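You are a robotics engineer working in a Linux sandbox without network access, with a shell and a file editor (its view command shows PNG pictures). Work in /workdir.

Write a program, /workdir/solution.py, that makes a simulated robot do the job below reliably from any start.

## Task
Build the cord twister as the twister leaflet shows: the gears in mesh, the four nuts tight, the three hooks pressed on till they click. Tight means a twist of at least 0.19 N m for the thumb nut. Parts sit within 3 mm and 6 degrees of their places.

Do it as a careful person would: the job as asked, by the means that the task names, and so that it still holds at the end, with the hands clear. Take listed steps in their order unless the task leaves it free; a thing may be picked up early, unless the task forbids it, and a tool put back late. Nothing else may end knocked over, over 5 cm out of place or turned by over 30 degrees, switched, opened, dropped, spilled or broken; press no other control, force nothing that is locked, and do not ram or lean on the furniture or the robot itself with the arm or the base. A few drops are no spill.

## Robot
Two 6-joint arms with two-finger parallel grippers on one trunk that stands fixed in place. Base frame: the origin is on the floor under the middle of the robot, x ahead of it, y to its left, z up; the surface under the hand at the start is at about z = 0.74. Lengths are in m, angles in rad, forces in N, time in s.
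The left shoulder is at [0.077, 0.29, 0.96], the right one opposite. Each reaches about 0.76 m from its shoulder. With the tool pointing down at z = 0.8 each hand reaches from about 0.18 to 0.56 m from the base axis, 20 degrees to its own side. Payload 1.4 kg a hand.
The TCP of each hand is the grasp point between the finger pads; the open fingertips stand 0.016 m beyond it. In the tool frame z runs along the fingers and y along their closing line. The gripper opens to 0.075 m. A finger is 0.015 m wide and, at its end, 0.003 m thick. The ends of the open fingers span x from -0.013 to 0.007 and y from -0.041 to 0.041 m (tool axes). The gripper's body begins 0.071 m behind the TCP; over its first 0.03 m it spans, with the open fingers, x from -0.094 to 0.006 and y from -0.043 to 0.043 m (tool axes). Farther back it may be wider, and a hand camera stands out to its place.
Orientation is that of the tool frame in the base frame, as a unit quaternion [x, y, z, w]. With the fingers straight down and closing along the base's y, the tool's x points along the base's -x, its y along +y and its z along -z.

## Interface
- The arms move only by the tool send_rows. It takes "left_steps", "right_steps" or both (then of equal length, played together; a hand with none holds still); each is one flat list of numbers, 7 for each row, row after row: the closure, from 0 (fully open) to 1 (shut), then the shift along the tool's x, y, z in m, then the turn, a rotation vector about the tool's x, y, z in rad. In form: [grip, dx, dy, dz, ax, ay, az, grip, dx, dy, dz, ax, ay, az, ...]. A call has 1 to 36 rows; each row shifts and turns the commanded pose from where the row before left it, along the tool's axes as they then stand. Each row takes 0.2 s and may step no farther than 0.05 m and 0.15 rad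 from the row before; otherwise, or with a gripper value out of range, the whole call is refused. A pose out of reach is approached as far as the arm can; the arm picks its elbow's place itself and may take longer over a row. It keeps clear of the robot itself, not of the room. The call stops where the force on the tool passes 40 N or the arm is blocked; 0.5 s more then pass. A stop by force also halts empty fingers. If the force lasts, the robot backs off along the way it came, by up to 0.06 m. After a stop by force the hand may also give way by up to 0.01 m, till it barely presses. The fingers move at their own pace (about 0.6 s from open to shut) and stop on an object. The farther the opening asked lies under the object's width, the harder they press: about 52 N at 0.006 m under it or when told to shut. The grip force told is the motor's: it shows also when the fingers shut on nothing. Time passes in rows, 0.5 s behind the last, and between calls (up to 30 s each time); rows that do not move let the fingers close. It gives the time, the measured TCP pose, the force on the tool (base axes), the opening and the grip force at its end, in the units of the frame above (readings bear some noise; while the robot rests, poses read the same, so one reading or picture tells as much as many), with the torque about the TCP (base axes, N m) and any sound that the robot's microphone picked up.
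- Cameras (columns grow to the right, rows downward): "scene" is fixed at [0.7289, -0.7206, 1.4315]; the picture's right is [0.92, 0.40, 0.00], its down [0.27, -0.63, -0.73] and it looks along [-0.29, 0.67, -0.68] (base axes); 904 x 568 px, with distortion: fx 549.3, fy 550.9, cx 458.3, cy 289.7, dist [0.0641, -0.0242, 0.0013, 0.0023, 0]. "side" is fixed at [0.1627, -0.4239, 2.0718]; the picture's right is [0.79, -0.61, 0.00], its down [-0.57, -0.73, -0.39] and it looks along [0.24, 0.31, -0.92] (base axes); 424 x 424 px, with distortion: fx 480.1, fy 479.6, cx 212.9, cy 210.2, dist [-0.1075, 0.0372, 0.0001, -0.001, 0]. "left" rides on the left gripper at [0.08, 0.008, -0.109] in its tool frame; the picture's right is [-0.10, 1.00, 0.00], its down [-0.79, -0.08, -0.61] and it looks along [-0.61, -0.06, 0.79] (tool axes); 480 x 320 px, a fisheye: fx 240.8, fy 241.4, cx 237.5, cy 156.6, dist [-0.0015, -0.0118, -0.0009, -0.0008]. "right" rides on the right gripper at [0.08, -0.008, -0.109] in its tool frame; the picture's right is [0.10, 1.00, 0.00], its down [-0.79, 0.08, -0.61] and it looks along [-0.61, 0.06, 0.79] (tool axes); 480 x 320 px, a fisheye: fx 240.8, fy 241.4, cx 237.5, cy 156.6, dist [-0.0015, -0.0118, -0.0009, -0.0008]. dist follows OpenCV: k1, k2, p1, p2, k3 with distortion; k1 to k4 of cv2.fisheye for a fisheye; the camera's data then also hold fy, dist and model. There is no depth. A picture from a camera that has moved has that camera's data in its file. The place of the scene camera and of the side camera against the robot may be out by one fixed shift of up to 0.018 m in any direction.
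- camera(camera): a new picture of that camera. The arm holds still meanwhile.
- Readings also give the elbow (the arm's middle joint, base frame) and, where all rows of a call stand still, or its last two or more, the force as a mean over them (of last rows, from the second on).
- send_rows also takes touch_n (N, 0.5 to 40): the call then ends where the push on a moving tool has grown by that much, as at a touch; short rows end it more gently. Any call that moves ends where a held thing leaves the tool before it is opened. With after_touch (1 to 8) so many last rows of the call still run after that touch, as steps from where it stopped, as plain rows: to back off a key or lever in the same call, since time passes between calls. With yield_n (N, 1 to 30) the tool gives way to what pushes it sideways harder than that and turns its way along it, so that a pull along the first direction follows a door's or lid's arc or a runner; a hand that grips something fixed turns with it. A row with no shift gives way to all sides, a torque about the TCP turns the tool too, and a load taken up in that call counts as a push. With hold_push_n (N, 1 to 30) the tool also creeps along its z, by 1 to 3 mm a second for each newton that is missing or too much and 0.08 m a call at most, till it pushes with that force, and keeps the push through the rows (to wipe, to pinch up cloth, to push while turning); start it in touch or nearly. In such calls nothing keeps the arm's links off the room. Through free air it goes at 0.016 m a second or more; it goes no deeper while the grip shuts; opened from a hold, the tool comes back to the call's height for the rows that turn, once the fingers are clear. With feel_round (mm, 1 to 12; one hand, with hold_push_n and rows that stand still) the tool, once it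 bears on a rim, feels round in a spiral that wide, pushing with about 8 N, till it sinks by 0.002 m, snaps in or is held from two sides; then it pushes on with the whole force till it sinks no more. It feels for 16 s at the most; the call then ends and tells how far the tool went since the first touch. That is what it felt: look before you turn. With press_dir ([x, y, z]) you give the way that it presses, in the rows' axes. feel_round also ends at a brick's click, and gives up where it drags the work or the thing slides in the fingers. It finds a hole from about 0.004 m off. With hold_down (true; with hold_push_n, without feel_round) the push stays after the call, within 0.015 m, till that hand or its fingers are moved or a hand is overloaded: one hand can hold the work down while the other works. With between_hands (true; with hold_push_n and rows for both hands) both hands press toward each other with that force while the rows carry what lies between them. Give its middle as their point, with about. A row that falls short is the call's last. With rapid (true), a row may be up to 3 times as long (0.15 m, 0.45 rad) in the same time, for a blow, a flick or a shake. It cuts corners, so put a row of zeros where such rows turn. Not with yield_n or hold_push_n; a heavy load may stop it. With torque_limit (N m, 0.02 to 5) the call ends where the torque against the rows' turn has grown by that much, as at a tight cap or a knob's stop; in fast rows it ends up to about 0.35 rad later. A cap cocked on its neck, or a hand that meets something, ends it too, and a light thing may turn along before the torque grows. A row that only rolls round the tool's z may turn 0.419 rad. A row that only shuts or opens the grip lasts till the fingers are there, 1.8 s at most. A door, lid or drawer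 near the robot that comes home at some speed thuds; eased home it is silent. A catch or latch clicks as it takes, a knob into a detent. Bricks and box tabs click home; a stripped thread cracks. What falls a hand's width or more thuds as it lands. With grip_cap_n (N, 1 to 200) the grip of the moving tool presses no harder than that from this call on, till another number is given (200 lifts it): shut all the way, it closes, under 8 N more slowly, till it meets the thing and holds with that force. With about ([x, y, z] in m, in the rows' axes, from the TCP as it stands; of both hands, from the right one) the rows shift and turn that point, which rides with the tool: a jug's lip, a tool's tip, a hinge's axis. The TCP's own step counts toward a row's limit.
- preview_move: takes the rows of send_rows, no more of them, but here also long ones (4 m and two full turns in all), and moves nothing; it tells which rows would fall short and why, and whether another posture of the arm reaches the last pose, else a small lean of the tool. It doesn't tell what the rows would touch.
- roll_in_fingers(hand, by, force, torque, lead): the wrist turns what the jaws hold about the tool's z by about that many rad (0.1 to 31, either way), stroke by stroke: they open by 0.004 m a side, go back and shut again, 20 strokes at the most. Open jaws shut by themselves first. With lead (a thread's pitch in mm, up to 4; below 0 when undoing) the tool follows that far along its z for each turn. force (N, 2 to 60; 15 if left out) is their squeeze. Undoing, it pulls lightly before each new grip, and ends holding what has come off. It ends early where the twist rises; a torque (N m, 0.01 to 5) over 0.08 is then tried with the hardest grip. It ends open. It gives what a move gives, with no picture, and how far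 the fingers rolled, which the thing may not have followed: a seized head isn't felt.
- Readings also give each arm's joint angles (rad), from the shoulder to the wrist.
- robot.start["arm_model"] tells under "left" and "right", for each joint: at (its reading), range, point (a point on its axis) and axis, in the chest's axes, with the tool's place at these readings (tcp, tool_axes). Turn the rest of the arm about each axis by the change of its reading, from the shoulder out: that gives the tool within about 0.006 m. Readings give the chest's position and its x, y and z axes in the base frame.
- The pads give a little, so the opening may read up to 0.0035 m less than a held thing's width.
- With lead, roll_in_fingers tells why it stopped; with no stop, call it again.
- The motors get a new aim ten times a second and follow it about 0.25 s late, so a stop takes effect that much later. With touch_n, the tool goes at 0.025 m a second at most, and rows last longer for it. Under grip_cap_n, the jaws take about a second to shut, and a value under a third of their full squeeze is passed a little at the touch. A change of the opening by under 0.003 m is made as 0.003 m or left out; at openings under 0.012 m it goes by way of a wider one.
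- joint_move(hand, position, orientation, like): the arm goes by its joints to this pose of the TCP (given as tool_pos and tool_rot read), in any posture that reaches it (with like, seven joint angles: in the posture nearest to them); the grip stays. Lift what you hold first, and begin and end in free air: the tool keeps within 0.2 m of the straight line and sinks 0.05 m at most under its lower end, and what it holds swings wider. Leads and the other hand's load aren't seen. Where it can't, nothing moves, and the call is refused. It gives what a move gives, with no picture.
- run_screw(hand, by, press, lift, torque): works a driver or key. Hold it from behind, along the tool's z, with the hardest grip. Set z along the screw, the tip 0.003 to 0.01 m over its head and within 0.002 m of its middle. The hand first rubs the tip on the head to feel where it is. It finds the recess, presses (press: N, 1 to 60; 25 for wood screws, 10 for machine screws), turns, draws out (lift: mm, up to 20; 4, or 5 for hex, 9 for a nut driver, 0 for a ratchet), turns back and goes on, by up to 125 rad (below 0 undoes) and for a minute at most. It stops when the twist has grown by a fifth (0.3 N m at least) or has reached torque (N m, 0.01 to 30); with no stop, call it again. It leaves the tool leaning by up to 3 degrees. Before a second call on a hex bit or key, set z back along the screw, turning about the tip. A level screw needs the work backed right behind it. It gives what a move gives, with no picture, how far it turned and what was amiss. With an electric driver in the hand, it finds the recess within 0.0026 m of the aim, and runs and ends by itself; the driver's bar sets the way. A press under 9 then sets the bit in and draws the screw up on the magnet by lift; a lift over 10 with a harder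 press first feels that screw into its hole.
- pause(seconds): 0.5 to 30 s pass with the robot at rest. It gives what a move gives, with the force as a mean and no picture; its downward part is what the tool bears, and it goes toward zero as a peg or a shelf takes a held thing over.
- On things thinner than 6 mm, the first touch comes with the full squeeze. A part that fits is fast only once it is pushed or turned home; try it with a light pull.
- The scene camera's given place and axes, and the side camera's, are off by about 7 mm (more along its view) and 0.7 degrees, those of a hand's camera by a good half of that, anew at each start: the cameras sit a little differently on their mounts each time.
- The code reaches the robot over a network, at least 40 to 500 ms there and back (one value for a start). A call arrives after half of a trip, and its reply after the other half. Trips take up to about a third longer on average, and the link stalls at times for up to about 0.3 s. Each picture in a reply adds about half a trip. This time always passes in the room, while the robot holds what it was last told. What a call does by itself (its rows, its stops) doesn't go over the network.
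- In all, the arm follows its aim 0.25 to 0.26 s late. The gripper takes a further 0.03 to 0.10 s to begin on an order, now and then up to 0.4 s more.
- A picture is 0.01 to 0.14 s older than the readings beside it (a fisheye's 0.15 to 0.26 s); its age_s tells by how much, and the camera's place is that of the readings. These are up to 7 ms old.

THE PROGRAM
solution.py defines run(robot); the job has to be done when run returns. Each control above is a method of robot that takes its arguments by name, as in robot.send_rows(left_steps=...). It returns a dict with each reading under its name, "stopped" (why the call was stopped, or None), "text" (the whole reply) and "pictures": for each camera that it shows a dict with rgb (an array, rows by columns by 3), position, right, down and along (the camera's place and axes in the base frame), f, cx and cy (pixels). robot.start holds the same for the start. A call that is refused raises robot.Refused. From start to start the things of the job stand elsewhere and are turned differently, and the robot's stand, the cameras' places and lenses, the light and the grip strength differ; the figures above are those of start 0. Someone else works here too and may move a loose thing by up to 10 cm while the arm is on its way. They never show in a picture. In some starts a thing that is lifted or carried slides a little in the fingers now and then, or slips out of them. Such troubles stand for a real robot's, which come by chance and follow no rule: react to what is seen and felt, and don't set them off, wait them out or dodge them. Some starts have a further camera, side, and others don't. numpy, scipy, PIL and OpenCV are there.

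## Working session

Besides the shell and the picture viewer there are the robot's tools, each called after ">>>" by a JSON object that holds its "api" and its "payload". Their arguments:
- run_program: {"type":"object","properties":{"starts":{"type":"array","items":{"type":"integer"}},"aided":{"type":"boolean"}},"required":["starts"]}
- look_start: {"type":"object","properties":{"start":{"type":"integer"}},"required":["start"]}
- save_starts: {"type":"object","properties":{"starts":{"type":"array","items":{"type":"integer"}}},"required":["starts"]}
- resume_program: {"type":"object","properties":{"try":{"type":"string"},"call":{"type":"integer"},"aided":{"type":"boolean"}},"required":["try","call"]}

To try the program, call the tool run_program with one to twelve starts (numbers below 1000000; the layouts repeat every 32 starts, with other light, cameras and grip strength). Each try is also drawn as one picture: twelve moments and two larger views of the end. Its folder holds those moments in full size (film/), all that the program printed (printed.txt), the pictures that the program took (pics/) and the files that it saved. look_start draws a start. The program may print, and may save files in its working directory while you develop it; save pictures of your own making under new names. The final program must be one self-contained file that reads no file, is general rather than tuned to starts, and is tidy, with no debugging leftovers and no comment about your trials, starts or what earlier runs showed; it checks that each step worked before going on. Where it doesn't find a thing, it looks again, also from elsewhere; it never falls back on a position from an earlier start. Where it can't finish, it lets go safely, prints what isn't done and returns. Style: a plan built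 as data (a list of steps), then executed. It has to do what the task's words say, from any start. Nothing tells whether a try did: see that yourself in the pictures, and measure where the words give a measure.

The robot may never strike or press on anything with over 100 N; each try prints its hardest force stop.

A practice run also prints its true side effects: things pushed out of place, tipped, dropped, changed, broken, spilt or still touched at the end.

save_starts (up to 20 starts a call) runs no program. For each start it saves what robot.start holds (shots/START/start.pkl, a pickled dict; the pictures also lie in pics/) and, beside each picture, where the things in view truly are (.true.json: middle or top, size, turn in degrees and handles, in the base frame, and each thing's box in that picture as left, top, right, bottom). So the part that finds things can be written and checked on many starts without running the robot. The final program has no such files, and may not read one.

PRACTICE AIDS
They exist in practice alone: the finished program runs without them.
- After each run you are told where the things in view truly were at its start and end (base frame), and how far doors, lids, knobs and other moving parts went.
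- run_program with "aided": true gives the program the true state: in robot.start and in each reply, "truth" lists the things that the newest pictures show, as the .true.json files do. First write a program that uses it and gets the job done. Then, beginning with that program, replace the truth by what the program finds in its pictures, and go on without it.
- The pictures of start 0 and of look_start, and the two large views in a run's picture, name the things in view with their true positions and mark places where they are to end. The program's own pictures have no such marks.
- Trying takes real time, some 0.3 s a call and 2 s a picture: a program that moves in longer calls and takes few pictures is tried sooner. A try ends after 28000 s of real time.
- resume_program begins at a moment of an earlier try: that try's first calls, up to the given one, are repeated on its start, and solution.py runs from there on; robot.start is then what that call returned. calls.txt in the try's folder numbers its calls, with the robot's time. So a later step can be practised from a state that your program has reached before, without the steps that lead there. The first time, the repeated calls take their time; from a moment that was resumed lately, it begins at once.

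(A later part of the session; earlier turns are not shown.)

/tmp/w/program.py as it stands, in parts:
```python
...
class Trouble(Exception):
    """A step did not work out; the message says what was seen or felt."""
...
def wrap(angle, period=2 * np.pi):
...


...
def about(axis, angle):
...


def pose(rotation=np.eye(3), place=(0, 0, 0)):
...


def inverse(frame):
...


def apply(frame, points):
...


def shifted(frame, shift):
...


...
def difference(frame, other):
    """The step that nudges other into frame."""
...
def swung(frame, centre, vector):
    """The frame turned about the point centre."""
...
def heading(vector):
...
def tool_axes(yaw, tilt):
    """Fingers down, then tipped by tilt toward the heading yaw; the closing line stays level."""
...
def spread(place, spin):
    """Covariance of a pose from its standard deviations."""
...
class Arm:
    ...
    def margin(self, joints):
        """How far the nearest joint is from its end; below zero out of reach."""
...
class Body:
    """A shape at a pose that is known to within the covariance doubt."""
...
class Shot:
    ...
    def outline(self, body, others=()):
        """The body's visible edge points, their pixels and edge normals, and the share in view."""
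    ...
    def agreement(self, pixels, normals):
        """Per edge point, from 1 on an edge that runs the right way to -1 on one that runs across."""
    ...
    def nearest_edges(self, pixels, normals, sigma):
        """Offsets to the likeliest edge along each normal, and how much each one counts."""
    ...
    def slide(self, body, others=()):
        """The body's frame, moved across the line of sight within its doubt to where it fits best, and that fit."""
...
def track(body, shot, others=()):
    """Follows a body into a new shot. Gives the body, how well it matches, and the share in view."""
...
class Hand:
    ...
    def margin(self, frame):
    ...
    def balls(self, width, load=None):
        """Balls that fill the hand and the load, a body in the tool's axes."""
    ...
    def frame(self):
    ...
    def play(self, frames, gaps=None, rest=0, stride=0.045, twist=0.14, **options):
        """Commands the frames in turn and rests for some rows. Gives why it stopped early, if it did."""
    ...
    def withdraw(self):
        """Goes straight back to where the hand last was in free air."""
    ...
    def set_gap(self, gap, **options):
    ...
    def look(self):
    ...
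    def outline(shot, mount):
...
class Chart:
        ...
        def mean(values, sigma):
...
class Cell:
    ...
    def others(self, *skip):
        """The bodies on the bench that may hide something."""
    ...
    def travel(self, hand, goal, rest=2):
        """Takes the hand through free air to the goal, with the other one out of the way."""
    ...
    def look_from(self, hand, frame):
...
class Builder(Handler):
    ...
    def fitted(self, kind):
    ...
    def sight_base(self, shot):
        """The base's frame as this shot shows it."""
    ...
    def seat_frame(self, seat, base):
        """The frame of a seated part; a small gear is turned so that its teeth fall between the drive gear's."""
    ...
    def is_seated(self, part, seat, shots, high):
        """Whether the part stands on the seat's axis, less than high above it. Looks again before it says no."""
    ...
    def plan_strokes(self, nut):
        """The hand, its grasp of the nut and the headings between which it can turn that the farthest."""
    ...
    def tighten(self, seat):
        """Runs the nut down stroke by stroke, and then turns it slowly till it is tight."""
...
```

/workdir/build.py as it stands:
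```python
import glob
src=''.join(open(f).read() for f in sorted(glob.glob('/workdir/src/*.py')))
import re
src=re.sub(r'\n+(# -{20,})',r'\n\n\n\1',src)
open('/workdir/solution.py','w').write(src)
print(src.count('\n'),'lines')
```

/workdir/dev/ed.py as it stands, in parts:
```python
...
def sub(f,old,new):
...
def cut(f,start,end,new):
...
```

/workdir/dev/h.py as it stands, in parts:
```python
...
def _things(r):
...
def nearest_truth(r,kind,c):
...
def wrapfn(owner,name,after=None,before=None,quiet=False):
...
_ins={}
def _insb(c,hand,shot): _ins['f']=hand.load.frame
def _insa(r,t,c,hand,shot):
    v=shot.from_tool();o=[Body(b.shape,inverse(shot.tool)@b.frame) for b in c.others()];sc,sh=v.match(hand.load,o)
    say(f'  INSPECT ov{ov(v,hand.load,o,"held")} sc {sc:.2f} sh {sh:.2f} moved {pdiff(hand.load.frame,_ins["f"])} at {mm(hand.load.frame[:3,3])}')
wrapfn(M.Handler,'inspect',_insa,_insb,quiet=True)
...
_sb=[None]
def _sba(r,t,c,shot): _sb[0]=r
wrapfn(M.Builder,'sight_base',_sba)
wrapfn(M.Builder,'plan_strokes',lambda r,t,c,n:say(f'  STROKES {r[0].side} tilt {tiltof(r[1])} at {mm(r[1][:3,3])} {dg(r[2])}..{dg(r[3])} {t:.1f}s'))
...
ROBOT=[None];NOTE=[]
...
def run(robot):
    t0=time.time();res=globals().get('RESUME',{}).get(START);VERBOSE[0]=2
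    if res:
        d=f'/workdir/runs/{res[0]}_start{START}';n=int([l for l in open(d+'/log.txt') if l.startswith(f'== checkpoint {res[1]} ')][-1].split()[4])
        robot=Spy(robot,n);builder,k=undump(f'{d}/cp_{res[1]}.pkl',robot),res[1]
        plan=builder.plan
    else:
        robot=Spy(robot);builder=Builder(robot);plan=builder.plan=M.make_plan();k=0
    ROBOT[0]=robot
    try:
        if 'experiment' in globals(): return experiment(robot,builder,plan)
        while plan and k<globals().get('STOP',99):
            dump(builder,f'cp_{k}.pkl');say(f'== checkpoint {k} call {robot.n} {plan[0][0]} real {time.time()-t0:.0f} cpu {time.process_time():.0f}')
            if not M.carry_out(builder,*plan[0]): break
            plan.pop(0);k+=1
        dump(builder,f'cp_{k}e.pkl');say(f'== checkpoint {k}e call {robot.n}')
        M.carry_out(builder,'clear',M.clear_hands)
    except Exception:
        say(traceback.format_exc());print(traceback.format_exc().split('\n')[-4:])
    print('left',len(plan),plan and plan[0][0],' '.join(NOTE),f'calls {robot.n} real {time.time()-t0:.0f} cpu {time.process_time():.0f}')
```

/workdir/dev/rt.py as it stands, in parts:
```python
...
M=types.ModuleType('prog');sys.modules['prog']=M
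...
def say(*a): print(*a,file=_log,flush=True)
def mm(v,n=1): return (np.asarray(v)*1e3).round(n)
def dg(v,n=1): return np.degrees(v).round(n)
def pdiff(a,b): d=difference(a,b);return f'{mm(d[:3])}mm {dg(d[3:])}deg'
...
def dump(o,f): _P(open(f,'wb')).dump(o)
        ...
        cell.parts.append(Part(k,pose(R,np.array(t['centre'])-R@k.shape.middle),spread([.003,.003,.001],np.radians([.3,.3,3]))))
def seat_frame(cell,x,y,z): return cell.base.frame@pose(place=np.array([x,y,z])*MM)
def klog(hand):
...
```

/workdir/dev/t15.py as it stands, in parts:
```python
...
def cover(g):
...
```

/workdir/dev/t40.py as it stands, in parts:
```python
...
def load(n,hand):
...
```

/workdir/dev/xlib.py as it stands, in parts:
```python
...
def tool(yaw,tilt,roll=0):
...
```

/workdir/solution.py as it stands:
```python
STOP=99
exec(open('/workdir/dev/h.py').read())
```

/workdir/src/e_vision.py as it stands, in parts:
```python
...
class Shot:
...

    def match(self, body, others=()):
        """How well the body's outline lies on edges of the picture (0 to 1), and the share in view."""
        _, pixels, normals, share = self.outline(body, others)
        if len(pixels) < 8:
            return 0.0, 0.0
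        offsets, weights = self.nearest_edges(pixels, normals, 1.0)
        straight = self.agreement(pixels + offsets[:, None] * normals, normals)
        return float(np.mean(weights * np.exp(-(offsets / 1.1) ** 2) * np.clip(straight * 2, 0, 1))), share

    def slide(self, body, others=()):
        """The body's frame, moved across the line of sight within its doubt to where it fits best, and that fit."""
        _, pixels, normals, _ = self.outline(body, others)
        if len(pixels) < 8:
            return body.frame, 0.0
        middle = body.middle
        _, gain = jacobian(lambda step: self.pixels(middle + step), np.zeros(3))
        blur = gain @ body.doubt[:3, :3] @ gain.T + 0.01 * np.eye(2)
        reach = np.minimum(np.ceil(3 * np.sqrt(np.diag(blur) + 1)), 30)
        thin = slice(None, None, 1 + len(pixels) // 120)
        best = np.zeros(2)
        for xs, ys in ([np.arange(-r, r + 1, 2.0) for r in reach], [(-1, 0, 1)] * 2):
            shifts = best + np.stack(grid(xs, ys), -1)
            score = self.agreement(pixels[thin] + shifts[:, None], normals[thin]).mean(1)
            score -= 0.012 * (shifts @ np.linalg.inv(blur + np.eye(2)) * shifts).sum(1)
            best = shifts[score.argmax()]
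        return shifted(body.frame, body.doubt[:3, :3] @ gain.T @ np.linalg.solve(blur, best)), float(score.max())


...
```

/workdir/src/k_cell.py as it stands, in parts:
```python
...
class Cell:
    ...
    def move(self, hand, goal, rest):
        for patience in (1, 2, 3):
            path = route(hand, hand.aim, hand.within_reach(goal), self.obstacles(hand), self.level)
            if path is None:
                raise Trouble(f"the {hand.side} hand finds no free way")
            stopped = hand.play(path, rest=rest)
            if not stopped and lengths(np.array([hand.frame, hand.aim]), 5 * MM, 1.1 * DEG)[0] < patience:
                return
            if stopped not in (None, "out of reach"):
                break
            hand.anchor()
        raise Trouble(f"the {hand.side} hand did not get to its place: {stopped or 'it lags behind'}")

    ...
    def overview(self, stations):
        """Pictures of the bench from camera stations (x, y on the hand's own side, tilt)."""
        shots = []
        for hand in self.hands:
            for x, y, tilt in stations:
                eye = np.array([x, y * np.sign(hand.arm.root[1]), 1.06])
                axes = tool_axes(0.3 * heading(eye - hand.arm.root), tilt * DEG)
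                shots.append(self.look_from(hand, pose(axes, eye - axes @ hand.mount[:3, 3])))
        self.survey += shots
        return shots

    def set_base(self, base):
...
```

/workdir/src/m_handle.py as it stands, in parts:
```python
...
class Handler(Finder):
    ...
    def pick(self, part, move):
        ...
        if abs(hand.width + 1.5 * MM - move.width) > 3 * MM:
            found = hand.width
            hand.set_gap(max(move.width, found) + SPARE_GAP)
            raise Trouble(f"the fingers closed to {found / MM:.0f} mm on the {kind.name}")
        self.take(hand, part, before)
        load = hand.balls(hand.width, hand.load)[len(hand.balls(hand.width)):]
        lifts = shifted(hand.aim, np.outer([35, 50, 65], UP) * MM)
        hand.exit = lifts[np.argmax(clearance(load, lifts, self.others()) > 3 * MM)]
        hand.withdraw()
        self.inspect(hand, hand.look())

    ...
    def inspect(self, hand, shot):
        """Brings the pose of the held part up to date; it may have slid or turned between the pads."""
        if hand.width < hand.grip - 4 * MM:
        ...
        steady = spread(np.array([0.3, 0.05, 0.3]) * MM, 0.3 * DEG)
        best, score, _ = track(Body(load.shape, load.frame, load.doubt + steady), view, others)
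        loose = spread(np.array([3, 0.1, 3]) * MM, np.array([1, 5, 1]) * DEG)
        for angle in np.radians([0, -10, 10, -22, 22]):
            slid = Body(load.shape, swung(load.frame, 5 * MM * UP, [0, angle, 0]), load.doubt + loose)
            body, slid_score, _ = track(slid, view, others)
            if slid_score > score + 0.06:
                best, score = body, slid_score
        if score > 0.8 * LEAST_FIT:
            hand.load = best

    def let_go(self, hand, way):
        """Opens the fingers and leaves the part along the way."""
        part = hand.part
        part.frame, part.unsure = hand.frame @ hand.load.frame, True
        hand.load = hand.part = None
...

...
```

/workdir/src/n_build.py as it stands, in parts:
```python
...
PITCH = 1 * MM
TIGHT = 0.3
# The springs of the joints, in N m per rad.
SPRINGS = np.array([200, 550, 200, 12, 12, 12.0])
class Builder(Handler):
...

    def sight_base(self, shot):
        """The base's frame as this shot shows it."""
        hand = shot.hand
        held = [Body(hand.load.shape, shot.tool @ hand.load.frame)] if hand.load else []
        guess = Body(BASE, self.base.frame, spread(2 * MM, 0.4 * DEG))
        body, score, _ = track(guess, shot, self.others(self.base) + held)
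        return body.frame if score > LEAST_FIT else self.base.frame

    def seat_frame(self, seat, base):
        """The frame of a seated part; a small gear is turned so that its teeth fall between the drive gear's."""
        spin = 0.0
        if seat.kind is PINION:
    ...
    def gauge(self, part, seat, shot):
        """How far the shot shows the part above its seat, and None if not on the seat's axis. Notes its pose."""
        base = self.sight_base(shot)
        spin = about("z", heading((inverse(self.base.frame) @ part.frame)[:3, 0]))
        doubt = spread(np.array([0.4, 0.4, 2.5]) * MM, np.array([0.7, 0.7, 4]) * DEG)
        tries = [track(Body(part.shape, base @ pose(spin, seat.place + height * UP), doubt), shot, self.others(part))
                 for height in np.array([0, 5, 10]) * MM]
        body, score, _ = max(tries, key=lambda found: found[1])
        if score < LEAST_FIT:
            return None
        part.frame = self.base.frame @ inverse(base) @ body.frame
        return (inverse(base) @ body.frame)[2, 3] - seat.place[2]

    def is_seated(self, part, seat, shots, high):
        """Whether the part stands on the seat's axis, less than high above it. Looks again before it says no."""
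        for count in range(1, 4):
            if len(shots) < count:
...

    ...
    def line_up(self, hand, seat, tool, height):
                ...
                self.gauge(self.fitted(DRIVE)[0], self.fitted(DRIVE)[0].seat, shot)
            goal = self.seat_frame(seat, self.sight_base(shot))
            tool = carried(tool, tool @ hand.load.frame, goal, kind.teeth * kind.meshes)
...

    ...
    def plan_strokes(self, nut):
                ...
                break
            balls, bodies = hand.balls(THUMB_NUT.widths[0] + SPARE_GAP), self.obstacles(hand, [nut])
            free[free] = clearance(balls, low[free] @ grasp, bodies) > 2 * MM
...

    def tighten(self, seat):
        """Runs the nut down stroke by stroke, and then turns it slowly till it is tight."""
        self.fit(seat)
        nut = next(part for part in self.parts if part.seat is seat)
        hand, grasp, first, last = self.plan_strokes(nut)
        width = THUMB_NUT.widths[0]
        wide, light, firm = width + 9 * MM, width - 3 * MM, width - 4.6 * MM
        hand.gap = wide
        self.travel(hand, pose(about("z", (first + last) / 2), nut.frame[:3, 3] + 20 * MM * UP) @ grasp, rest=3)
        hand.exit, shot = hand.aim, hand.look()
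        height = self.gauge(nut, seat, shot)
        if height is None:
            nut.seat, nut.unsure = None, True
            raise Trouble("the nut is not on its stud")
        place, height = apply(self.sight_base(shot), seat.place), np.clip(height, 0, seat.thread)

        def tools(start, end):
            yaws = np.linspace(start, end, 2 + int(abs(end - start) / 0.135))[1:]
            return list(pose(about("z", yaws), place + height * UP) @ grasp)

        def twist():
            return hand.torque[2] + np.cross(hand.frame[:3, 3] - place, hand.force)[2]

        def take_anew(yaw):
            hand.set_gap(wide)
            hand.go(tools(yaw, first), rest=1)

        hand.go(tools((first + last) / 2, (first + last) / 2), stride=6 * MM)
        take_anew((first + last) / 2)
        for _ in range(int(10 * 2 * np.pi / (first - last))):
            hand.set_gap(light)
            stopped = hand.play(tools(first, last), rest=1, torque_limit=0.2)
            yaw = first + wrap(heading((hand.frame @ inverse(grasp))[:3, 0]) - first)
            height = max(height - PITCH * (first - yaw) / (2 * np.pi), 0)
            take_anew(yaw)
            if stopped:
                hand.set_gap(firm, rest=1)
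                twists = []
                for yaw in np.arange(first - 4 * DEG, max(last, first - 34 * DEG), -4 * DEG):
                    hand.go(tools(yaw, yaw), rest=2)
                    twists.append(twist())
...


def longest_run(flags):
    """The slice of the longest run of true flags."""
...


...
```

View /workdir/v/m.png

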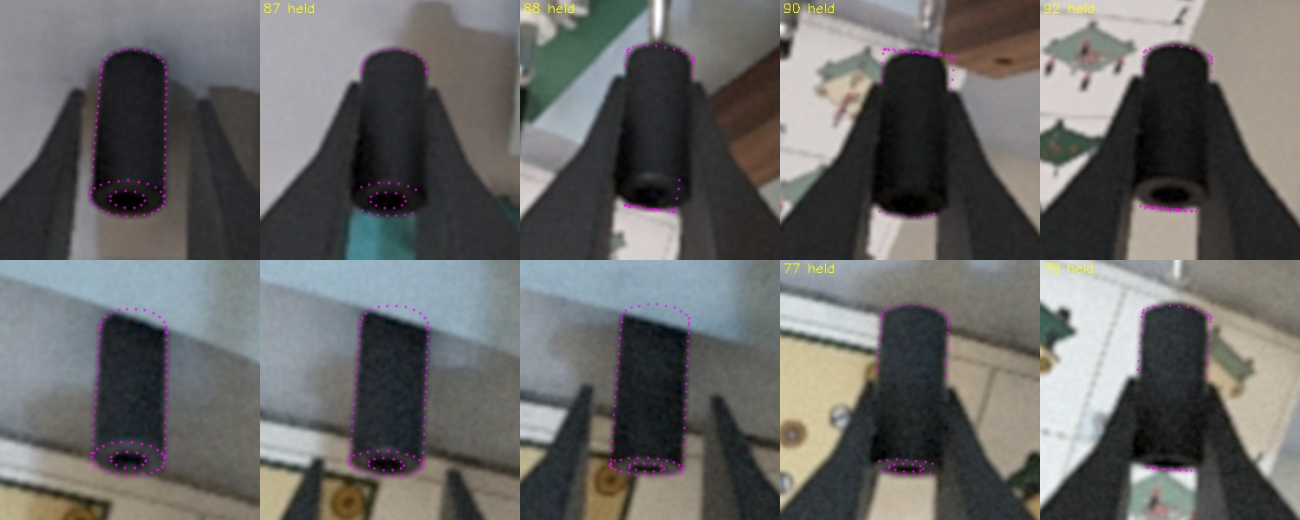

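```bash
cd /workdir && python - <<'E'
exec(open('/workdir/dev/ed.py').read())
cut('e','    def match(self, body, others=()):','    def slide(self','''    def hits(self, pixels, normals):
        """Per edge point, how well it lies on an edge of the picture (0 to 1)."""
        offsets, weights = self.nearest_edges(pixels, normals, 1.0)
        straight = self.agreement(pixels + offsets[:, None] * normals, normals)
        return weights * np.exp(-(offsets / 1.1) ** 2) * np.clip(straight * 2, 0, 1)

    def match(self, body, others=()):
        """How well the body's outline lies on edges of the picture (0 to 1), and the share in view."""
        _, pixels, normals, share = self.outline(body, others)
        return (float(self.hits(pixels, normals).mean()), share) if len(pixels) >= 8 else (0.0, 0.0)

    def evidence(self, body, others=()):
        """How much of the body's outline the picture confirms, less a little for the rest."""
        _, pixels, normals, _ = self.outline(body, others)
        once = np.unique(np.round(pixels / 3), axis=0, return_index=True)[1]
        return float((self.hits(pixels[once], normals[once]) - 0.15).sum()) if len(pixels) >= 8 else 0.0

''')
cut('m','        best, score, _ = track(Body(load.shape, load.frame, load.doubt + steady)','    def let_go','''        best, score, _ = track(Body(load.shape, load.frame, load.doubt + steady), view, others)
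        if score < 1.3 * GOOD_FIT:
            loose = spread(np.array([3, 0.1, 3]) * MM, np.array([1, 5, 1]) * DEG)
            to_beat = 1.2 * view.evidence(best, others) + 3
            for angle in np.radians([0, -10, 10, -22, 22]):
                slid = Body(load.shape, swung(load.frame, 5 * MM * UP, [0, angle, 0]), load.doubt + loose)
                body, slid_score, _ = track(slid, view, others)
                evidence = view.evidence(body, others) * (1 - 0.3 * abs(difference(body.frame, load.frame)[4]))
                if evidence > to_beat:
                    best, score, to_beat = body, slid_score, evidence
        if score > 0.8 * LEAST_FIT:
            hand.load = best

''')
sub('k','for patience in (1, 2, 3):','for patience in (1, 2, 5):')
cut('k','                eye = np.array([x, y * np.sign(hand.arm.root[1]), 1.06])','        self.survey += shots','''                eye = np.array([x, y * np.sign(hand.arm.root[1]), 1.06])
                axes = tool_axes(0.3 * heading(eye - hand.arm.root), tilt * DEG)
                nearer = np.outer(np.arange(0, 0.5, 0.05), (hand.arm.root - eye) * [1, 1, 0])
                frames = pose(axes, eye + nearer - axes @ hand.mount[:3, 3])
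                shots.append(self.look_from(hand, frames[np.argmax(hand.margin(frames) > 0.1)]))
''')
cut('n','    def sight_base(self, shot):','    def seat_frame','''    def sight_base(self, shot):
        """The base as this shot places it; once the cover is on and hides it, by way of the cover."""
        hand, mark = shot.hand, (self.fitted(LID) or [self.base])[0]
        held = [Body(hand.load.shape, shot.tool @ hand.load.frame)] if hand.load else []
        guess = Body(mark.shape, mark.frame, spread(1.5 * MM, 0.3 * DEG))
        body, score, _ = track(guess, shot, self.others(mark) + held)
        if score < LEAST_FIT or np.linalg.norm(body.middle - mark.middle) > 4.5 * MM:
            body = guess
        return Body(BASE, body.frame @ inverse(mark.frame) @ self.base.frame, body.doubt)

''')
cut('n','        base = self.sight_base(shot)\n','    def is_seated','''        base = self.sight_base(shot)
        spin = about("z", heading((inverse(self.base.frame) @ part.frame)[:3, 0]))
        doubt = spread(np.array([0.4, 0.4, 2.5]) * MM, np.array([0.7, 0.7, 4]) * DEG) + base.doubt
        tries = [track(Body(part.shape, base.frame @ pose(spin, seat.place + height * UP), doubt), shot, self.others(part))
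                 for height in np.array([0, 5, 10]) * MM]
        body, score, _ = max(tries, key=lambda found: found[1])
        if score < LEAST_FIT:
            return None
        local = inverse(base.frame) @ body.frame
        height = local[2, 3] - seat.place[2]
        part.frame = self.base.frame @ pose(about("z", heading(local[:3, 0])), seat.place + np.clip(height, 0, seat.thread) * UP)
        return height

''')
sub('n','goal = self.seat_frame(seat, self.sight_base(shot))','goal = self.seat_frame(seat, self.sight_base(shot).frame)')
cut('n','    def tighten(self, seat):','def longest_run','''    def tighten(self, seat):
        """Runs the nut down stroke by stroke, and then turns it slowly till it is tight."""
        self.fit(seat)
        nut = next(part for part in self.parts if part.seat is seat)
        hand, grasp, first, last = self.plan_strokes(nut)
        width, seated = THUMB_NUT.widths[0], self.seat_frame(seat, self.base.frame)[:3, 3]
        wide = width + STROKE_GAP

        def tools(start, end):
            yaws = np.linspace(start, end, 2 + int(abs(end - start) / STROKE_STEP))[1:]
            return list(pose(about("z", yaws), nut.frame[:3, 3]) @ grasp)

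        def twist():
            return hand.torque[2] + np.cross(hand.frame[:3, 3] - seated, hand.force)[2]

        def take_anew(yaw, squeeze):
            frames = [hand.aim] + tools(yaw, first) + tools(first, first) * 2
            hand.go(frames, gaps=[wide] * (len(frames) - 1) + [0], grip_cap_n=squeeze, **BRISK)
            if abs(hand.width + 1.5 * MM - width) > 3 * MM:
                nut.seat, nut.unsure = None, True
                raise Trouble(f"the fingers closed to {hand.width / MM:.0f} mm on the nut")

        def swing(start, end, **options):
            """Turns the nut. Gives the heading that it got to, and whether it was stopped."""
            stopped = hand.play(tools(start, end), rest=2, **options)
            yaw = start + wrap(heading((hand.frame @ inverse(grasp))[:3, 0]) - start)
            nut.frame[2, 3] = max(nut.frame[2, 3] - PITCH * (start - yaw) / (2 * np.pi), seated[2])
            hand.exit = shifted(hand.aim, 30 * MM * UP)
            return yaw, stopped

        def comes_tight():
            twists = []
            for yaw in np.arange(first - 5 * DEG, max(last, first - 36 * DEG), -5 * DEG):
                swing(yaw, yaw)
                twists.append(twist())
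                if len(twists) > 2 and min(twists[-2:]) > TIGHT:
                    return yaw, True
            return yaw, False

        hand.gap, yaw = wide, first
        self.travel(hand, shifted(tools(first, first)[0], 25 * MM * UP))
        hand.exit = hand.aim
        hand.go(tools(first, first), stride=8 * MM)
        for _ in range(int(9 * 2 * np.pi / (first - last)) + 4):
            take_anew(yaw, RUNNING_GRIP)
            yaw, stopped = swing(first, last, torque_limit=0.2, **BRISK)
            if stopped or twist() > 0.6 * TIGHT:
                take_anew(yaw, FINAL_GRIP)
                yaw, tight = comes_tight()
                if tight:
                    break
        else:
            raise Trouble("the nut does not come tight")
        hand.set_gap(wide, rest=1, grip_cap_n=200)
        hand.withdraw()
        if not self.is_seated(nut, seat, [hand.look()], 0):
            raise Trouble("the nut binds before it is down")


''')
sub('n','TIGHT = 0.3\n','''TIGHT = 0.28
# The grips (N) at which the fingers slip on a nut before its thread can come to harm.
RUNNING_GRIP, FINAL_GRIP = 30, 45
STROKE_GAP, STROKE_STEP = 14 * MM, 0.22
BRISK = dict(rapid=True, twist=0.3)
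''')
sub('n','hand.balls(THUMB_NUT.widths[0] + SPARE_GAP)','hand.balls(THUMB_NUT.widths[0] + STROKE_GAP)')
sub('m','''            hand.withdraw()
            if hand.part:''','''            if not hand.part and hand.width < hand.gap + 30 * MM and hand.gap < MM:
                hand.set_gap(hand.width + STROKE_GAP, grip_cap_n=200)
            hand.withdraw()
            if hand.part:''')
sub('m','if not hand.part and hand.width < hand.gap + 30 * MM and hand.gap < MM:','if not hand.part and hand.gap < MM:')
sub('dev/h.py',"def _sba(r,t,c,shot): _sb[0]=r","def _sba(r,t,c,shot): _sb[0]=r.frame;say('  SIGHT',pdiff(r.frame,c.base.frame),mm(np.sqrt(np.diag(r.doubt))[:3]))")
sub('dev/h.py',"wrapfn(M.Builder,'sight_base',_sba)","wrapfn(M.Builder,'sight_base',_sba,quiet=True)")
sub('dev/h.py',"def _insb(c,hand,shot): _ins['f']=hand.load.frame","""def _insb(c,hand,shot):
    _ins['f']=hand.load.frame;os.makedirs('ins',exist_ok=True);dump((hand.load,hand.part.kind,shot,c.others(),_things(ROBOT[0])),f'ins/{len(TRACKS):03d}.pkl')""")
sub('dev/h.py',"""at {mm(hand.load.frame[:3,3])}')""","""at {mm(hand.load.frame[:3,3])} tilt {dg(np.arccos((shot.tool@hand.load.frame)[2,2]))}',nearest_truth(ROBOT[0],hand.part.kind,apply(shot.tool,hand.load.middle)))""")
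sub('dev/h.py',"cpu {time.process_time():.0f}')\n    except","cpu {time.process_time():.0f}')\n    except") if 0 else None
s=open('/workdir/dev/h.py').read()
s=s.replace("f'calls {robot.n} real {time.time()-t0:.0f} cpu {time.process_time():.0f}')","f'calls {robot.n} real {time.time()-t0:.0f} cpu {time.process_time():.0f} MB {__import__(\"resource\").getrusage(0).ru_maxrss//1024}')")
s=s.replace("say(traceback.format_exc());print(traceback.format_exc().split('\\n')[-4:])","say(traceback.format_exc());print(traceback.format_exc().split('\\n')[-2:])")
open('/workdir/dev/h.py','w').write(s)
E
python dev/chk.py; grep -n "STROKE_GAP" src/*.py | cut -c1-120; free -m
```

```text
undefined {}
unused []
self.x undefined set()
attrs unused set()
long [1195, 1295, 1428, 1530, 1685, 1774, 1912, 2026] lines 2054
src/m_handle.py:137:                hand.set_gap(hand.width + STROKE_GAP, grip_cap_n=200)
src/n_build.py:20:STROKE_GAP, STROKE_STEP = 14 * MM, 0.22
src/n_build.py:222:            balls, bodies = hand.balls(THUMB_NUT.widths[0] + STROKE_GAP), self.obstacles(hand, [nut])
src/n_build.py:237:        wide = width + STROKE_GAP
               total        used        free      shared  buff/cache   available
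Mem:            3984         368        3625          13         227        3616
Swap:              0           0           0
```

```bash
cd /workdir && echo "LIMIT=2700; exec(open('/workdir/dev/h.py').read())" > solution.py
```

```text
(no output)
```

>>> {"api": "run_program", "payload": {"starts": [5,9,10,13,16,2,7,8], "aided": true}}

```text
start 5: the program ran to its end; ended at 1267 s after 621 calls; force stops 0; side effects: none; picture: runs/032_start5/film.png
truly, at the start (base frame, m): drive gear middle [0.539, 0.395, 0.783], turned 103.0 degrees; small gear middle [0.415, 0.29, 0.8], turned -90.0 degrees; small gear middle [0.355, 0.29, 0.8], turned -90.0 degrees; small gear middle [0.295, 0.29, 0.8], turned -90.0 degrees; spacer middle [0.373, -0.033, 0.766], turned 15.0 degrees; spacer middle [0.323, -0.025, 0.766], turned -96.0 degrees; spacer middle [0.312, -0.184, 0.766], turned 34.0 degrees; spacer middle [0.307, -0.138, 0.766], turned 159.0 degrees; gear cover middle [0.472, -0.107, 0.775], turned -90.0 degrees; thumb nut middle [0.322, 0.023, 0.755], turned -70.0 degrees; thumb nut middle [0.229, 0.132, 0.751], turned 63.0 degrees; thumb nut middle [0.341, -0.265, 0.747], turned 42.0 degrees; thumb nut middle [0.396, -0.224, 0.747], turned -178.0 degrees; strand hook middle [0.257, 0.218, 0.756], turned 117.0 degrees; strand hook middle [0.284, 0.355, 0.756], turned -38.0 degrees; strand hook middle [0.274, 0.396, 0.756], turned 25.0 degrees
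truly, at the end (base frame, m): drive gear middle [0.441, 0.115, 0.791], turned 90.0 degrees; small gear middle [0.481, 0.115, 0.805], turned -105.0 degrees; small gear middle [0.421, 0.15, 0.805], turned -115.0 degrees; small gear middle [0.42, 0.08, 0.805], turned -125.0 degrees; spacer middle [0.499, 0.173, 0.796], turned 44.0 degrees; spacer middle [0.498, 0.057, 0.796], turned -77.0 degrees; spacer middle [0.381, 0.057, 0.796], turned 64.0 degrees; spacer middle [0.383, 0.173, 0.796], turned -164.0 degrees; gear cover middle [0.441, 0.116, 0.825], turned -90.0 degrees; thumb nut middle [0.499, 0.173, 0.825], turned 31.0 degrees; thumb nut middle [0.228, 0.133, 0.75], turned 61.0 degrees; thumb nut middle [0.341, -0.265, 0.747], turned 42.0 degrees; thumb nut middle [0.396, -0.224, 0.747], turned -178.0 degrees; strand hook middle [0.258, 0.218, 0.756], turned 117.0 degrees; strand hook middle [0.285, 0.355, 0.756], turned -38.0 degrees; strand hook middle [0.274, 0.397, 0.756], turned 25.0 degrees
#564 set nut 2 on: the right hand was stopped: out of reach
#576 set nut 2 on: the right hand was stopped: out of reach
#586 set nut 2 on: the right hand was stopped: out of reach
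#596 set nut 2 on: the right hand was stopped: out of reach
#608 set nut 2 on: the right hand was stopped: out of reach
#618 set nut 2 on: the right hand was stopped: out of reach
left 9 set nut 2 on  gear  gear  gear  gear pacer pacer x x x pacer pacer cover b nut calls 621 real 1287 cpu 104 MB 398

start 9: the program ran to its end; ended at 413 s after 194 calls; force stops 0; side effects: none; picture: runs/032_start9/film.png
truly, at the start (base frame, m): drive gear middle [0.658, 0.221, 0.783], turned -180.0 degrees; small gear middle [0.515, 0.14, 0.8], turned -90.0 degrees; small gear middle [0.455, 0.14, 0.8], turned -90.0 degrees; small gear middle [0.395, 0.14, 0.8], turned -90.0 degrees; spacer middle [0.362, 0.072, 0.766], turned 110.0 degrees; spacer middle [0.47, -0.137, 0.766], turned 103.0 degrees; spacer middle [0.583, -0.395, 0.758], turned -35.0 degrees; spacer middle [0.371, -0.393, 0.758], turned 51.0 degrees; gear cover middle [0.572, -0.257, 0.775], turned -90.0 degrees; thumb nut middle [0.349, 0.114, 0.755], turned -101.0 degrees; thumb nut middle [0.377, -0.131, 0.755], turned 73.0 degrees; thumb nut middle [0.486, -0.267, 0.755], turned 60.0 degrees; thumb nut middle [0.421, -0.41, 0.747], turned -14.0 degrees; strand hook middle [0.375, 0.005, 0.756], turned -152.0 degrees; strand hook middle [0.424, 0.194, 0.756], turned 178.0 degrees; strand hook middle [0.531, 0.267, 0.756], turned 33.0 degrees
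truly, at the end (base frame, m): drive gear middle [0.693, 0.016, 0.765], turned -170.0 degrees; small gear middle [0.515, 0.14, 0.8], turned -90.0 degrees; small gear middle [0.455, 0.14, 0.8], turned -90.0 degrees; small gear middle [0.395, 0.14, 0.8], turned -90.0 degrees; spacer middle [0.362, 0.072, 0.766], turned 110.0 degrees; spacer middle [0.47, -0.137, 0.766], turned 103.0 degrees; spacer middle [0.583, -0.395, 0.758], turned -35.0 degrees; spacer middle [0.371, -0.393, 0.758], turned 51.0 degrees; gear cover middle [0.572, -0.257, 0.775], turned -90.0 degrees; thumb nut middle [0.349, 0.114, 0.755], turned -101.0 degrees; thumb nut middle [0.377, -0.131, 0.755], turned 73.0 degrees; thumb nut middle [0.486, -0.267, 0.755], turned 60.0 degrees; thumb nut middle [0.421, -0.41, 0.747], turned -14.0 degrees; strand hook middle [0.375, 0.005, 0.756], turned -152.0 degrees; strand hook middle [0.424, 0.194, 0.756], turned 178.0 degrees; strand hook middle [0.531, 0.267, 0.756], turned 33.0 degrees
#170 set the drive gear in: the left hand did not get to its place: stopped in row 5 (left hand): the held thing left the tool; the commanded pose is now the measured one
#190 set the drive gear in: no hand can bring a drive gear to its place
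#190 set the drive gear in: no hand can bring a drive gear to its place
#190 set the drive gear in: no hand can bring a drive gear to its place
#190 set the drive gear in: no hand can bring a drive gear to its place
#190 set the drive gear in: no hand can bring a drive gear to its place
left 20 set the drive gear in  calls 194 real 413 cpu 94 MB 405

start 10: the program ran to its end; ended at 2063 s after 1058 calls; force stops 0; side effects: none; picture: runs/032_start10/film.png
truly, at the start (base frame, m): drive gear middle [0.364, 0.048, 0.783], turned 148.0 degrees; small gear middle [0.515, 0.19, 0.8], turned -90.0 degrees; small gear middle [0.455, 0.19, 0.8], turned -90.0 degrees; small gear middle [0.395, 0.19, 0.8], turned -90.0 degrees; spacer middle [0.355, -0.016, 0.766], turned 148.0 degrees; spacer middle [0.675, -0.13, 0.758], turned -152.0 degrees; spacer middle [0.458, -0.348, 0.758], turned 106.0 degrees; spacer middle [0.409, -0.381, 0.758], turned 97.0 degrees; gear cover middle [0.572, -0.207, 0.775], turned -90.0 degrees; thumb nut middle [0.549, 0.13, 0.755], turned 112.0 degrees; thumb nut middle [0.38, -0.074, 0.755], turned 136.0 degrees; thumb nut middle [0.433, -0.261, 0.755], turned 105.0 degrees; thumb nut middle [0.507, -0.324, 0.747], turned 155.0 degrees; strand hook middle [0.539, 0.262, 0.756], turned -100.0 degrees; strand hook middle [0.592, 0.298, 0.756], turned 41.0 degrees; strand hook middle [0.605, 0.227, 0.756], turned 133.0 degrees
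truly, at the end (base frame, m): drive gear middle [0.541, 0.016, 0.791], turned -175.0 degrees; small gear middle [0.582, 0.016, 0.805], turned -111.0 degrees; small gear middle [0.521, 0.05, 0.805], turned -91.0 degrees; small gear middle [0.522, -0.02, 0.805], turned -101.0 degrees; spacer middle [0.6, -0.042, 0.796], turned 139.0 degrees; spacer middle [0.599, 0.075, 0.796], turned -112.0 degrees; spacer middle [0.483, 0.073, 0.796], turned 157.0 degrees; spacer middle [0.483, -0.043, 0.796], turned 137.0 degrees; gear cover middle [0.541, 0.016, 0.825], turned -90.0 degrees; thumb nut middle [0.599, 0.074, 0.825], turned 109.0 degrees; thumb nut middle [0.6, -0.042, 0.825], turned 45.0 degrees; thumb nut middle [0.483, 0.073, 0.825], turned 101.0 degrees; thumb nut middle [0.484, -0.043, 0.825], turned 138.0 degrees; strand hook middle [0.582, 0.016, 0.842], turned -99.0 degrees; strand hook middle [0.521, 0.05, 0.842], turned -106.0 degrees; strand hook middle [0.606, 0.227, 0.756], turned 133.0 degrees
#1056 press hook 3 on: no hand can bring a hook to its place
#1056 press hook 3 on: no hand can bring a hook to its place
#1056 press hook 3 on: no hand can bring a hook to its place
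#1056 press hook 3 on: no hand can bring a hook to its place
#1056 press hook 3 on: no hand can bring a hook to its place
#1056 press hook 3 on: no hand can bring a hook to its place
left 1 press hook 3 on  gear  gear  gear  gear pacer pacer pacer pacer cover x x x x x x b nut x x x x x x x x x x x b nut b nut b nut hook hook calls 1058 real 2599 cpu 103 MB 398

start 13: the program ran to its end; ended at 2099 s after 1064 calls; force stops 0; side effects: twister cover is still touched; twister nut is still touched; picture: runs/032_start13/film.png
truly, at the start (base frame, m): drive gear middle [0.594, 0.423, 0.783], turned 25.0 degrees; small gear middle [0.515, 0.29, 0.8], turned -90.0 degrees; small gear middle [0.455, 0.29, 0.8], turned -90.0 degrees; small gear middle [0.395, 0.29, 0.8], turned -90.0 degrees; spacer middle [0.516, 0.002, 0.766], turned -41.0 degrees; spacer middle [0.447, -0.002, 0.766], turned -73.0 degrees; spacer middle [0.372, -0.152, 0.766], turned 77.0 degrees; spacer middle [0.547, -0.274, 0.758], turned 95.0 degrees; gear cover middle [0.572, -0.107, 0.775], turned -90.0 degrees; thumb nut middle [0.356, 0.083, 0.755], turned 90.0 degrees; thumb nut middle [0.344, 0.142, 0.755], turned 18.0 degrees; thumb nut middle [0.368, -0.2, 0.755], turned -74.0 degrees; thumb nut middle [0.661, -0.092, 0.755], turned -2.0 degrees; strand hook middle [0.377, 0.446, 0.75], turned -18.0 degrees; strand hook middle [0.347, 0.387, 0.756], turned -35.0 degrees; strand hook middle [0.584, 0.369, 0.756], turned -97.0 degrees
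truly, at the end (base frame, m): drive gear middle [0.54, 0.115, 0.791], turned 18.0 degrees; small gear middle [0.58, 0.115, 0.805], turned -106.0 degrees; small gear middle [0.52, 0.15, 0.805], turned -116.0 degrees; small gear middle [0.519, 0.08, 0.805], turned -125.0 degrees; spacer middle [0.598, 0.172, 0.796], turned 0.0 degrees; spacer middle [0.597, 0.056, 0.796], turned -64.0 degrees; spacer middle [0.482, 0.174, 0.796], turned 117.0 degrees; spacer middle [0.481, 0.057, 0.796], turned 124.0 degrees; gear cover middle [0.54, 0.115, 0.825], turned -91.0 degrees; thumb nut middle [0.482, 0.173, 0.825], turned 71.0 degrees; thumb nut middle [0.598, 0.172, 0.825], turned -6.0 degrees; thumb nut middle [0.481, 0.057, 0.826], turned -164.0 degrees; thumb nut middle [0.597, 0.056, 0.825], turned -61.0 degrees; strand hook middle [0.377, 0.446, 0.75], turned -17.0 degrees; strand hook middle [0.348, 0.387, 0.756], turned -35.0 degrees; strand hook middle [0.585, 0.369, 0.756], turned -97.0 degrees
#609 put the cover on: the cover does not go into its place
['TimeoutError: LIMIT', '']
left 4 tighten nut 4  gear  gear  gear  gear pacer pacer pacer pacer x x x x x x x x x x x x x x x x x x x x x x x x x x cover b nut x x b nut b nut b nut calls 1064 real 2711 cpu 88 MB 436

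start 16: the program ran to its end; ended at 2196 s after 1290 calls; force stops 0; side effects: twister board is still touched; twister hook is still touched; picture: runs/032_start16/film.png
truly, at the start (base frame, m): drive gear middle [0.542, 0.418, 0.783], turned 140.0 degrees; small gear middle [0.465, 0.34, 0.8], turned -90.0 degrees; small gear middle [0.405, 0.34, 0.8], turned -90.0 degrees; small gear middle [0.345, 0.34, 0.8], turned -90.0 degrees; spacer middle [0.399, 0.291, 0.766], turned -178.0 degrees; spacer middle [0.275, 0.059, 0.758], turned -73.0 degrees; spacer middle [0.295, -0.079, 0.766], turned -68.0 degrees; spacer middle [0.428, -0.13, 0.766], turned 104.0 degrees; gear cover middle [0.522, -0.057, 0.775], turned -90.0 degrees; thumb nut middle [0.448, 0.05, 0.755], turned -66.0 degrees; thumb nut middle [0.291, -0.002, 0.755], turned -173.0 degrees; thumb nut middle [0.609, -0.048, 0.755], turned 114.0 degrees; thumb nut middle [0.352, -0.168, 0.748], turned -150.0 degrees; strand hook middle [0.447, 0.511, 0.748], turned 99.0 degrees; strand hook middle [0.393, 0.411, 0.756], turned 21.0 degrees; strand hook middle [0.539, 0.552, 0.749], turned -102.0 degrees
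truly, at the end (base frame, m): drive gear middle [0.49, 0.165, 0.791], turned 125.0 degrees; small gear middle [0.531, 0.164, 0.805], turned -105.0 degrees; small gear middle [0.47, 0.2, 0.805], turned -116.0 degrees; small gear middle [0.47, 0.13, 0.805], turned -126.0 degrees; spacer middle [0.549, 0.222, 0.796], turned 171.0 degrees; spacer middle [0.432, 0.224, 0.796], turned -34.0 degrees; spacer middle [0.431, 0.108, 0.796], turned -39.0 degrees; spacer middle [0.547, 0.106, 0.796], turned 133.0 degrees; gear cover middle [0.49, 0.165, 0.825], turned -90.0 degrees; thumb nut middle [0.547, 0.106, 0.825], turned 89.0 degrees; thumb nut middle [0.433, 0.224, 0.825], turned -162.0 degrees; thumb nut middle [0.549, 0.222, 0.825], turned 117.0 degrees; thumb nut middle [0.431, 0.108, 0.825], turned -149.0 degrees; strand hook middle [0.447, 0.511, 0.748], turned 99.0 degrees; strand hook middle [0.531, 0.168, 0.852], turned -79.0 degrees; strand hook middle [0.539, 0.552, 0.749], turned -102.0 degrees
#705 set nut 1 on: the thumb nut does not go into its place
['TimeoutError: LIMIT', '']
left 3 press hook 1 on  gear  gear  gear  gear x x pacer pacer pacer pacer cover x x x x x x x x x x x x x x x x x x x x x x x x x x x x x x x x x x x x b nut x x b nut b nut b nut x x x x x x x x x x x x x x calls 1290 real 2702 cpu 116 MB 448

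start 2: the program ran to its end; ended at 2361 s after 1347 calls; force stops 0; side effects: none; picture: runs/032_start2/film.png
truly, at the start (base frame, m): drive gear middle [0.358, 0.41, 0.783], turned -159.0 degrees; small gear middle [0.515, 0.34, 0.8], turned -90.0 degrees; small gear middle [0.455, 0.34, 0.8], turned -90.0 degrees; small gear middle [0.395, 0.34, 0.8], turned -90.0 degrees; spacer middle [0.362, 0.088, 0.766], turned 86.0 degrees; spacer middle [0.437, 0.277, 0.766], turned -49.0 degrees; spacer middle [0.403, -0.228, 0.758], turned -2.0 degrees; spacer middle [0.575, -0.158, 0.766], turned -61.0 degrees; gear cover middle [0.572, -0.057, 0.775], turned -90.0 degrees; thumb nut middle [0.565, 0.042, 0.755], turned 170.0 degrees; thumb nut middle [0.427, 0.067, 0.755], turned 86.0 degrees; thumb nut middle [0.359, -0.235, 0.747], turned -170.0 degrees; thumb nut middle [0.511, -0.168, 0.751], turned 61.0 degrees; strand hook middle [0.389, 0.134, 0.756], turned -145.0 degrees; strand hook middle [0.414, 0.388, 0.756], turned -8.0 degrees; strand hook middle [0.593, 0.502, 0.748], turned 90.0 degrees
truly, at the end (base frame, m): drive gear middle [0.54, 0.165, 0.791], turned 178.0 degrees; small gear middle [0.58, 0.165, 0.805], turned -97.0 degrees; small gear middle [0.52, 0.2, 0.805], turned -111.0 degrees; small gear middle [0.52, 0.13, 0.805], turned -123.0 degrees; spacer middle [0.598, 0.107, 0.796], turned 97.0 degrees; spacer middle [0.598, 0.223, 0.796], turned -60.0 degrees; spacer middle [0.483, 0.107, 0.796], turned 28.0 degrees; spacer middle [0.483, 0.223, 0.796], turned -31.0 degrees; gear cover middle [0.54, 0.165, 0.825], turned -90.0 degrees; thumb nut middle [0.598, 0.223, 0.825], turned 149.0 degrees; thumb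 nut middle [0.598, 0.107, 0.825], turned 57.0 degrees; thumb nut middle [0.482, 0.107, 0.825], turned -171.0 degrees; thumb nut middle [0.482, 0.223, 0.825], turned 179.0 degrees; strand hook middle [0.519, 0.2, 0.842], turned 141.0 degrees; strand hook middle [0.58, 0.165, 0.842], turned -123.0 degrees; strand hook middle [0.52, 0.13, 0.842], turned 46.0 degrees
#1127 press hook 1 on: the hook does not go into its place
['TimeoutError: LIMIT', '']
left 1 press hook 3 on  gear  gear x  gear x x x  gear pacer pacer pacer pacer x x x x x x x x x x x cover x x x b nut b nut b nut b nut x x x x x x x x hook x x x x x x x x hook hook hook x x x x hook calls 1347 real 2703 cpu 111 MB 400

start 7: the program ran to its end; ended at 2158 s after 1092 calls; force stops 0; side effects: twister cover is still touched; twister nut is still touched; picture: runs/032_start7/film.png
truly, at the start (base frame, m): drive gear middle [0.581, 0.222, 0.77], turned 176.0 degrees; small gear middle [0.465, 0.29, 0.8], turned -90.0 degrees; small gear middle [0.405, 0.29, 0.8], turned -90.0 degrees; small gear middle [0.345, 0.29, 0.8], turned -90.0 degrees; spacer middle [0.292, -0.017, 0.766], turned -21.0 degrees; spacer middle [0.59, 0.166, 0.766], turned 3.0 degrees; spacer middle [0.313, -0.17, 0.766], turned 28.0 degrees; spacer middle [0.426, -0.115, 0.766], turned -74.0 degrees; gear cover middle [0.522, -0.107, 0.775], turned -90.0 degrees; thumb nut middle [0.555, -0.022, 0.755], turned 2.0 degrees; thumb nut middle [0.287, 0.049, 0.755], turned 135.0 degrees; thumb nut middle [0.306, -0.284, 0.747], turned -61.0 degrees; thumb nut middle [0.361, -0.253, 0.747], turned -33.0 degrees; strand hook middle [0.282, 0.25, 0.75], turned 128.0 degrees; strand hook middle [0.29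, 0.309, 0.756], turned 166.0 degrees; strand hook middle [0.285, 0.337, 0.756], turned -91.0 degrees
truly, at the end (base frame, m): drive gear middle [0.491, 0.114, 0.791], turned -116.0 degrees; small gear middle [0.532, 0.114, 0.805], turned -127.0 degrees; small gear middle [0.472, 0.149, 0.805], turned -102.0 degrees; small gear middle [0.471, 0.08, 0.805], turned -113.0 degrees; spacer middle [0.433, 0.172, 0.795], turned 9.0 degrees; spacer middle [0.55, 0.171, 0.796], turned -7.0 degrees; spacer middle [0.432, 0.057, 0.795], turned 47.0 degrees; spacer middle [0.549, 0.055, 0.795], turned -64.0 degrees; gear cover middle [0.492, 0.115, 0.825], turned -91.0 degrees; thumb nut middle [0.55, 0.171, 0.825], turned -28.0 degrees; thumb nut middle [0.548, 0.055, 0.825], turned 80.0 degrees; thumb nut middle [0.432, 0.057, 0.825], turned 90.0 degrees; thumb nut middle [0.434, 0.173, 0.825], turned -46.0 degrees; strand hook middle [0.283, 0.25, 0.75], turned 128.0 degrees; strand hook middle [0.29, 0.309, 0.756], turned 166.0 degrees; strand hook middle [0.286, 0.337, 0.756], turned -91.0 degrees
#358 set the drive gear in: the drive gear does not go into its place
['TimeoutError: LIMIT', '']
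left 4 tighten nut 4 x x x x x x x x x x x x x x x x x x x x x x x x x x  gear x x x x x  gear  gear  gear pacer pacer pacer pacer cover b nut b nut x b nut b nut calls 1092 real 2701 cpu 95 MB 397

start 8: the program ran to its end; ended at 1927 s after 1218 calls; force stops 0; side effects: none; picture: runs/032_start8/film.png
truly, at the start (base frame, m): drive gear middle [0.378, 0.437, 0.783], turned -73.0 degrees; small gear middle [0.515, 0.29, 0.8], turned -90.0 degrees; small gear middle [0.455, 0.29, 0.8], turned -90.0 degrees; small gear middle [0.395, 0.29, 0.8], turned -90.0 degrees; spacer middle [0.434, -0.07, 0.766], turned 82.0 degrees; spacer middle [0.354, 0.111, 0.766], turned 176.0 degrees; spacer middle [0.579, -0.26, 0.758], turned 156.0 degrees; spacer middle [0.47, -0.228, 0.748], turned 3.0 degrees; gear cover middle [0.572, -0.107, 0.775], turned -90.0 degrees; thumb nut middle [0.326, 0.069, 0.75], turned -140.0 degrees; thumb nut middle [0.349, -0.048, 0.755], turned 149.0 degrees; thumb nut middle [0.413, -0.252, 0.747], turned -100.0 degrees; thumb nut middle [0.427, -0.167, 0.755], turned 25.0 degrees; strand hook middle [0.575, 0.433, 0.756], turned -122.0 degrees; strand hook middle [0.461, 0.337, 0.756], turned 27.0 degrees; strand hook middle [0.517, 0.458, 0.75], turned 160.0 degrees
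truly, at the end (base frame, m): drive gear middle [0.542, 0.115, 0.791], turned -93.0 degrees; small gear middle [0.582, 0.115, 0.805], turned -102.0 degrees; small gear middle [0.522, 0.151, 0.805], turned -112.0 degrees; small gear middle [0.521, 0.081, 0.805], turned -122.0 degrees; spacer middle [0.599, 0.057, 0.796], turned 101.0 degrees; spacer middle [0.601, 0.173, 0.796], turned -163.0 degrees; spacer middle [0.482, 0.058, 0.796], turned -174.0 degrees; spacer middle [0.484, 0.175, 0.796], turned -177.0 degrees; gear cover middle [0.542, 0.115, 0.825], turned -91.0 degrees; thumb nut middle [0.601, 0.172, 0.825], turned 21.0 degrees; thumb nut middle [0.598, 0.056, 0.825], turned -89.0 degrees; thumb nut middle [0.413, -0.252, 0.747], turned -100.0 degrees; thumb nut middle [0.428, -0.167, 0.755], turned 25.0 degrees; strand hook middle [0.577, 0.433, 0.756], turned -122.0 degrees; strand hook middle [0.462, 0.337, 0.756], turned 27.0 degrees; strand hook middle [0.518, 0.46, 0.749], turned 158.0 degrees
#716 put the cover on: the cover does not go into its place
#1008 set nut 2 on: the left hand did not get to its place: stopped in row 7 (left hand): the held thing left the tool; the commanded pose is now the measured one
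#1041 set nut 2 on: the left hand was stopped: stopped in row 7 (left hand): the held thing left the tool; the commanded pose is now the measured one
#1082 set nut 2 on: the thumb nut is not in its place
#1127 set nut 2 on: the thumb nut is not in its place
#1171 set nut 2 on: the thumb nut is not in its place
#1216 set nut 2 on: the thumb nut is not in its place
left 9 set nut 2 on  gear  gear x x x x x  gear x x x x x x x x x x  gear pacer pacer pacer jig pacer x x x x x x x x x x x x x x x x x x x x x x x x x x x x x x x x x x x x x x x x x x x x x x x cover b nut b nut b nut b nut b nut calls 1218 real 2146 cpu 124 MB 399
```

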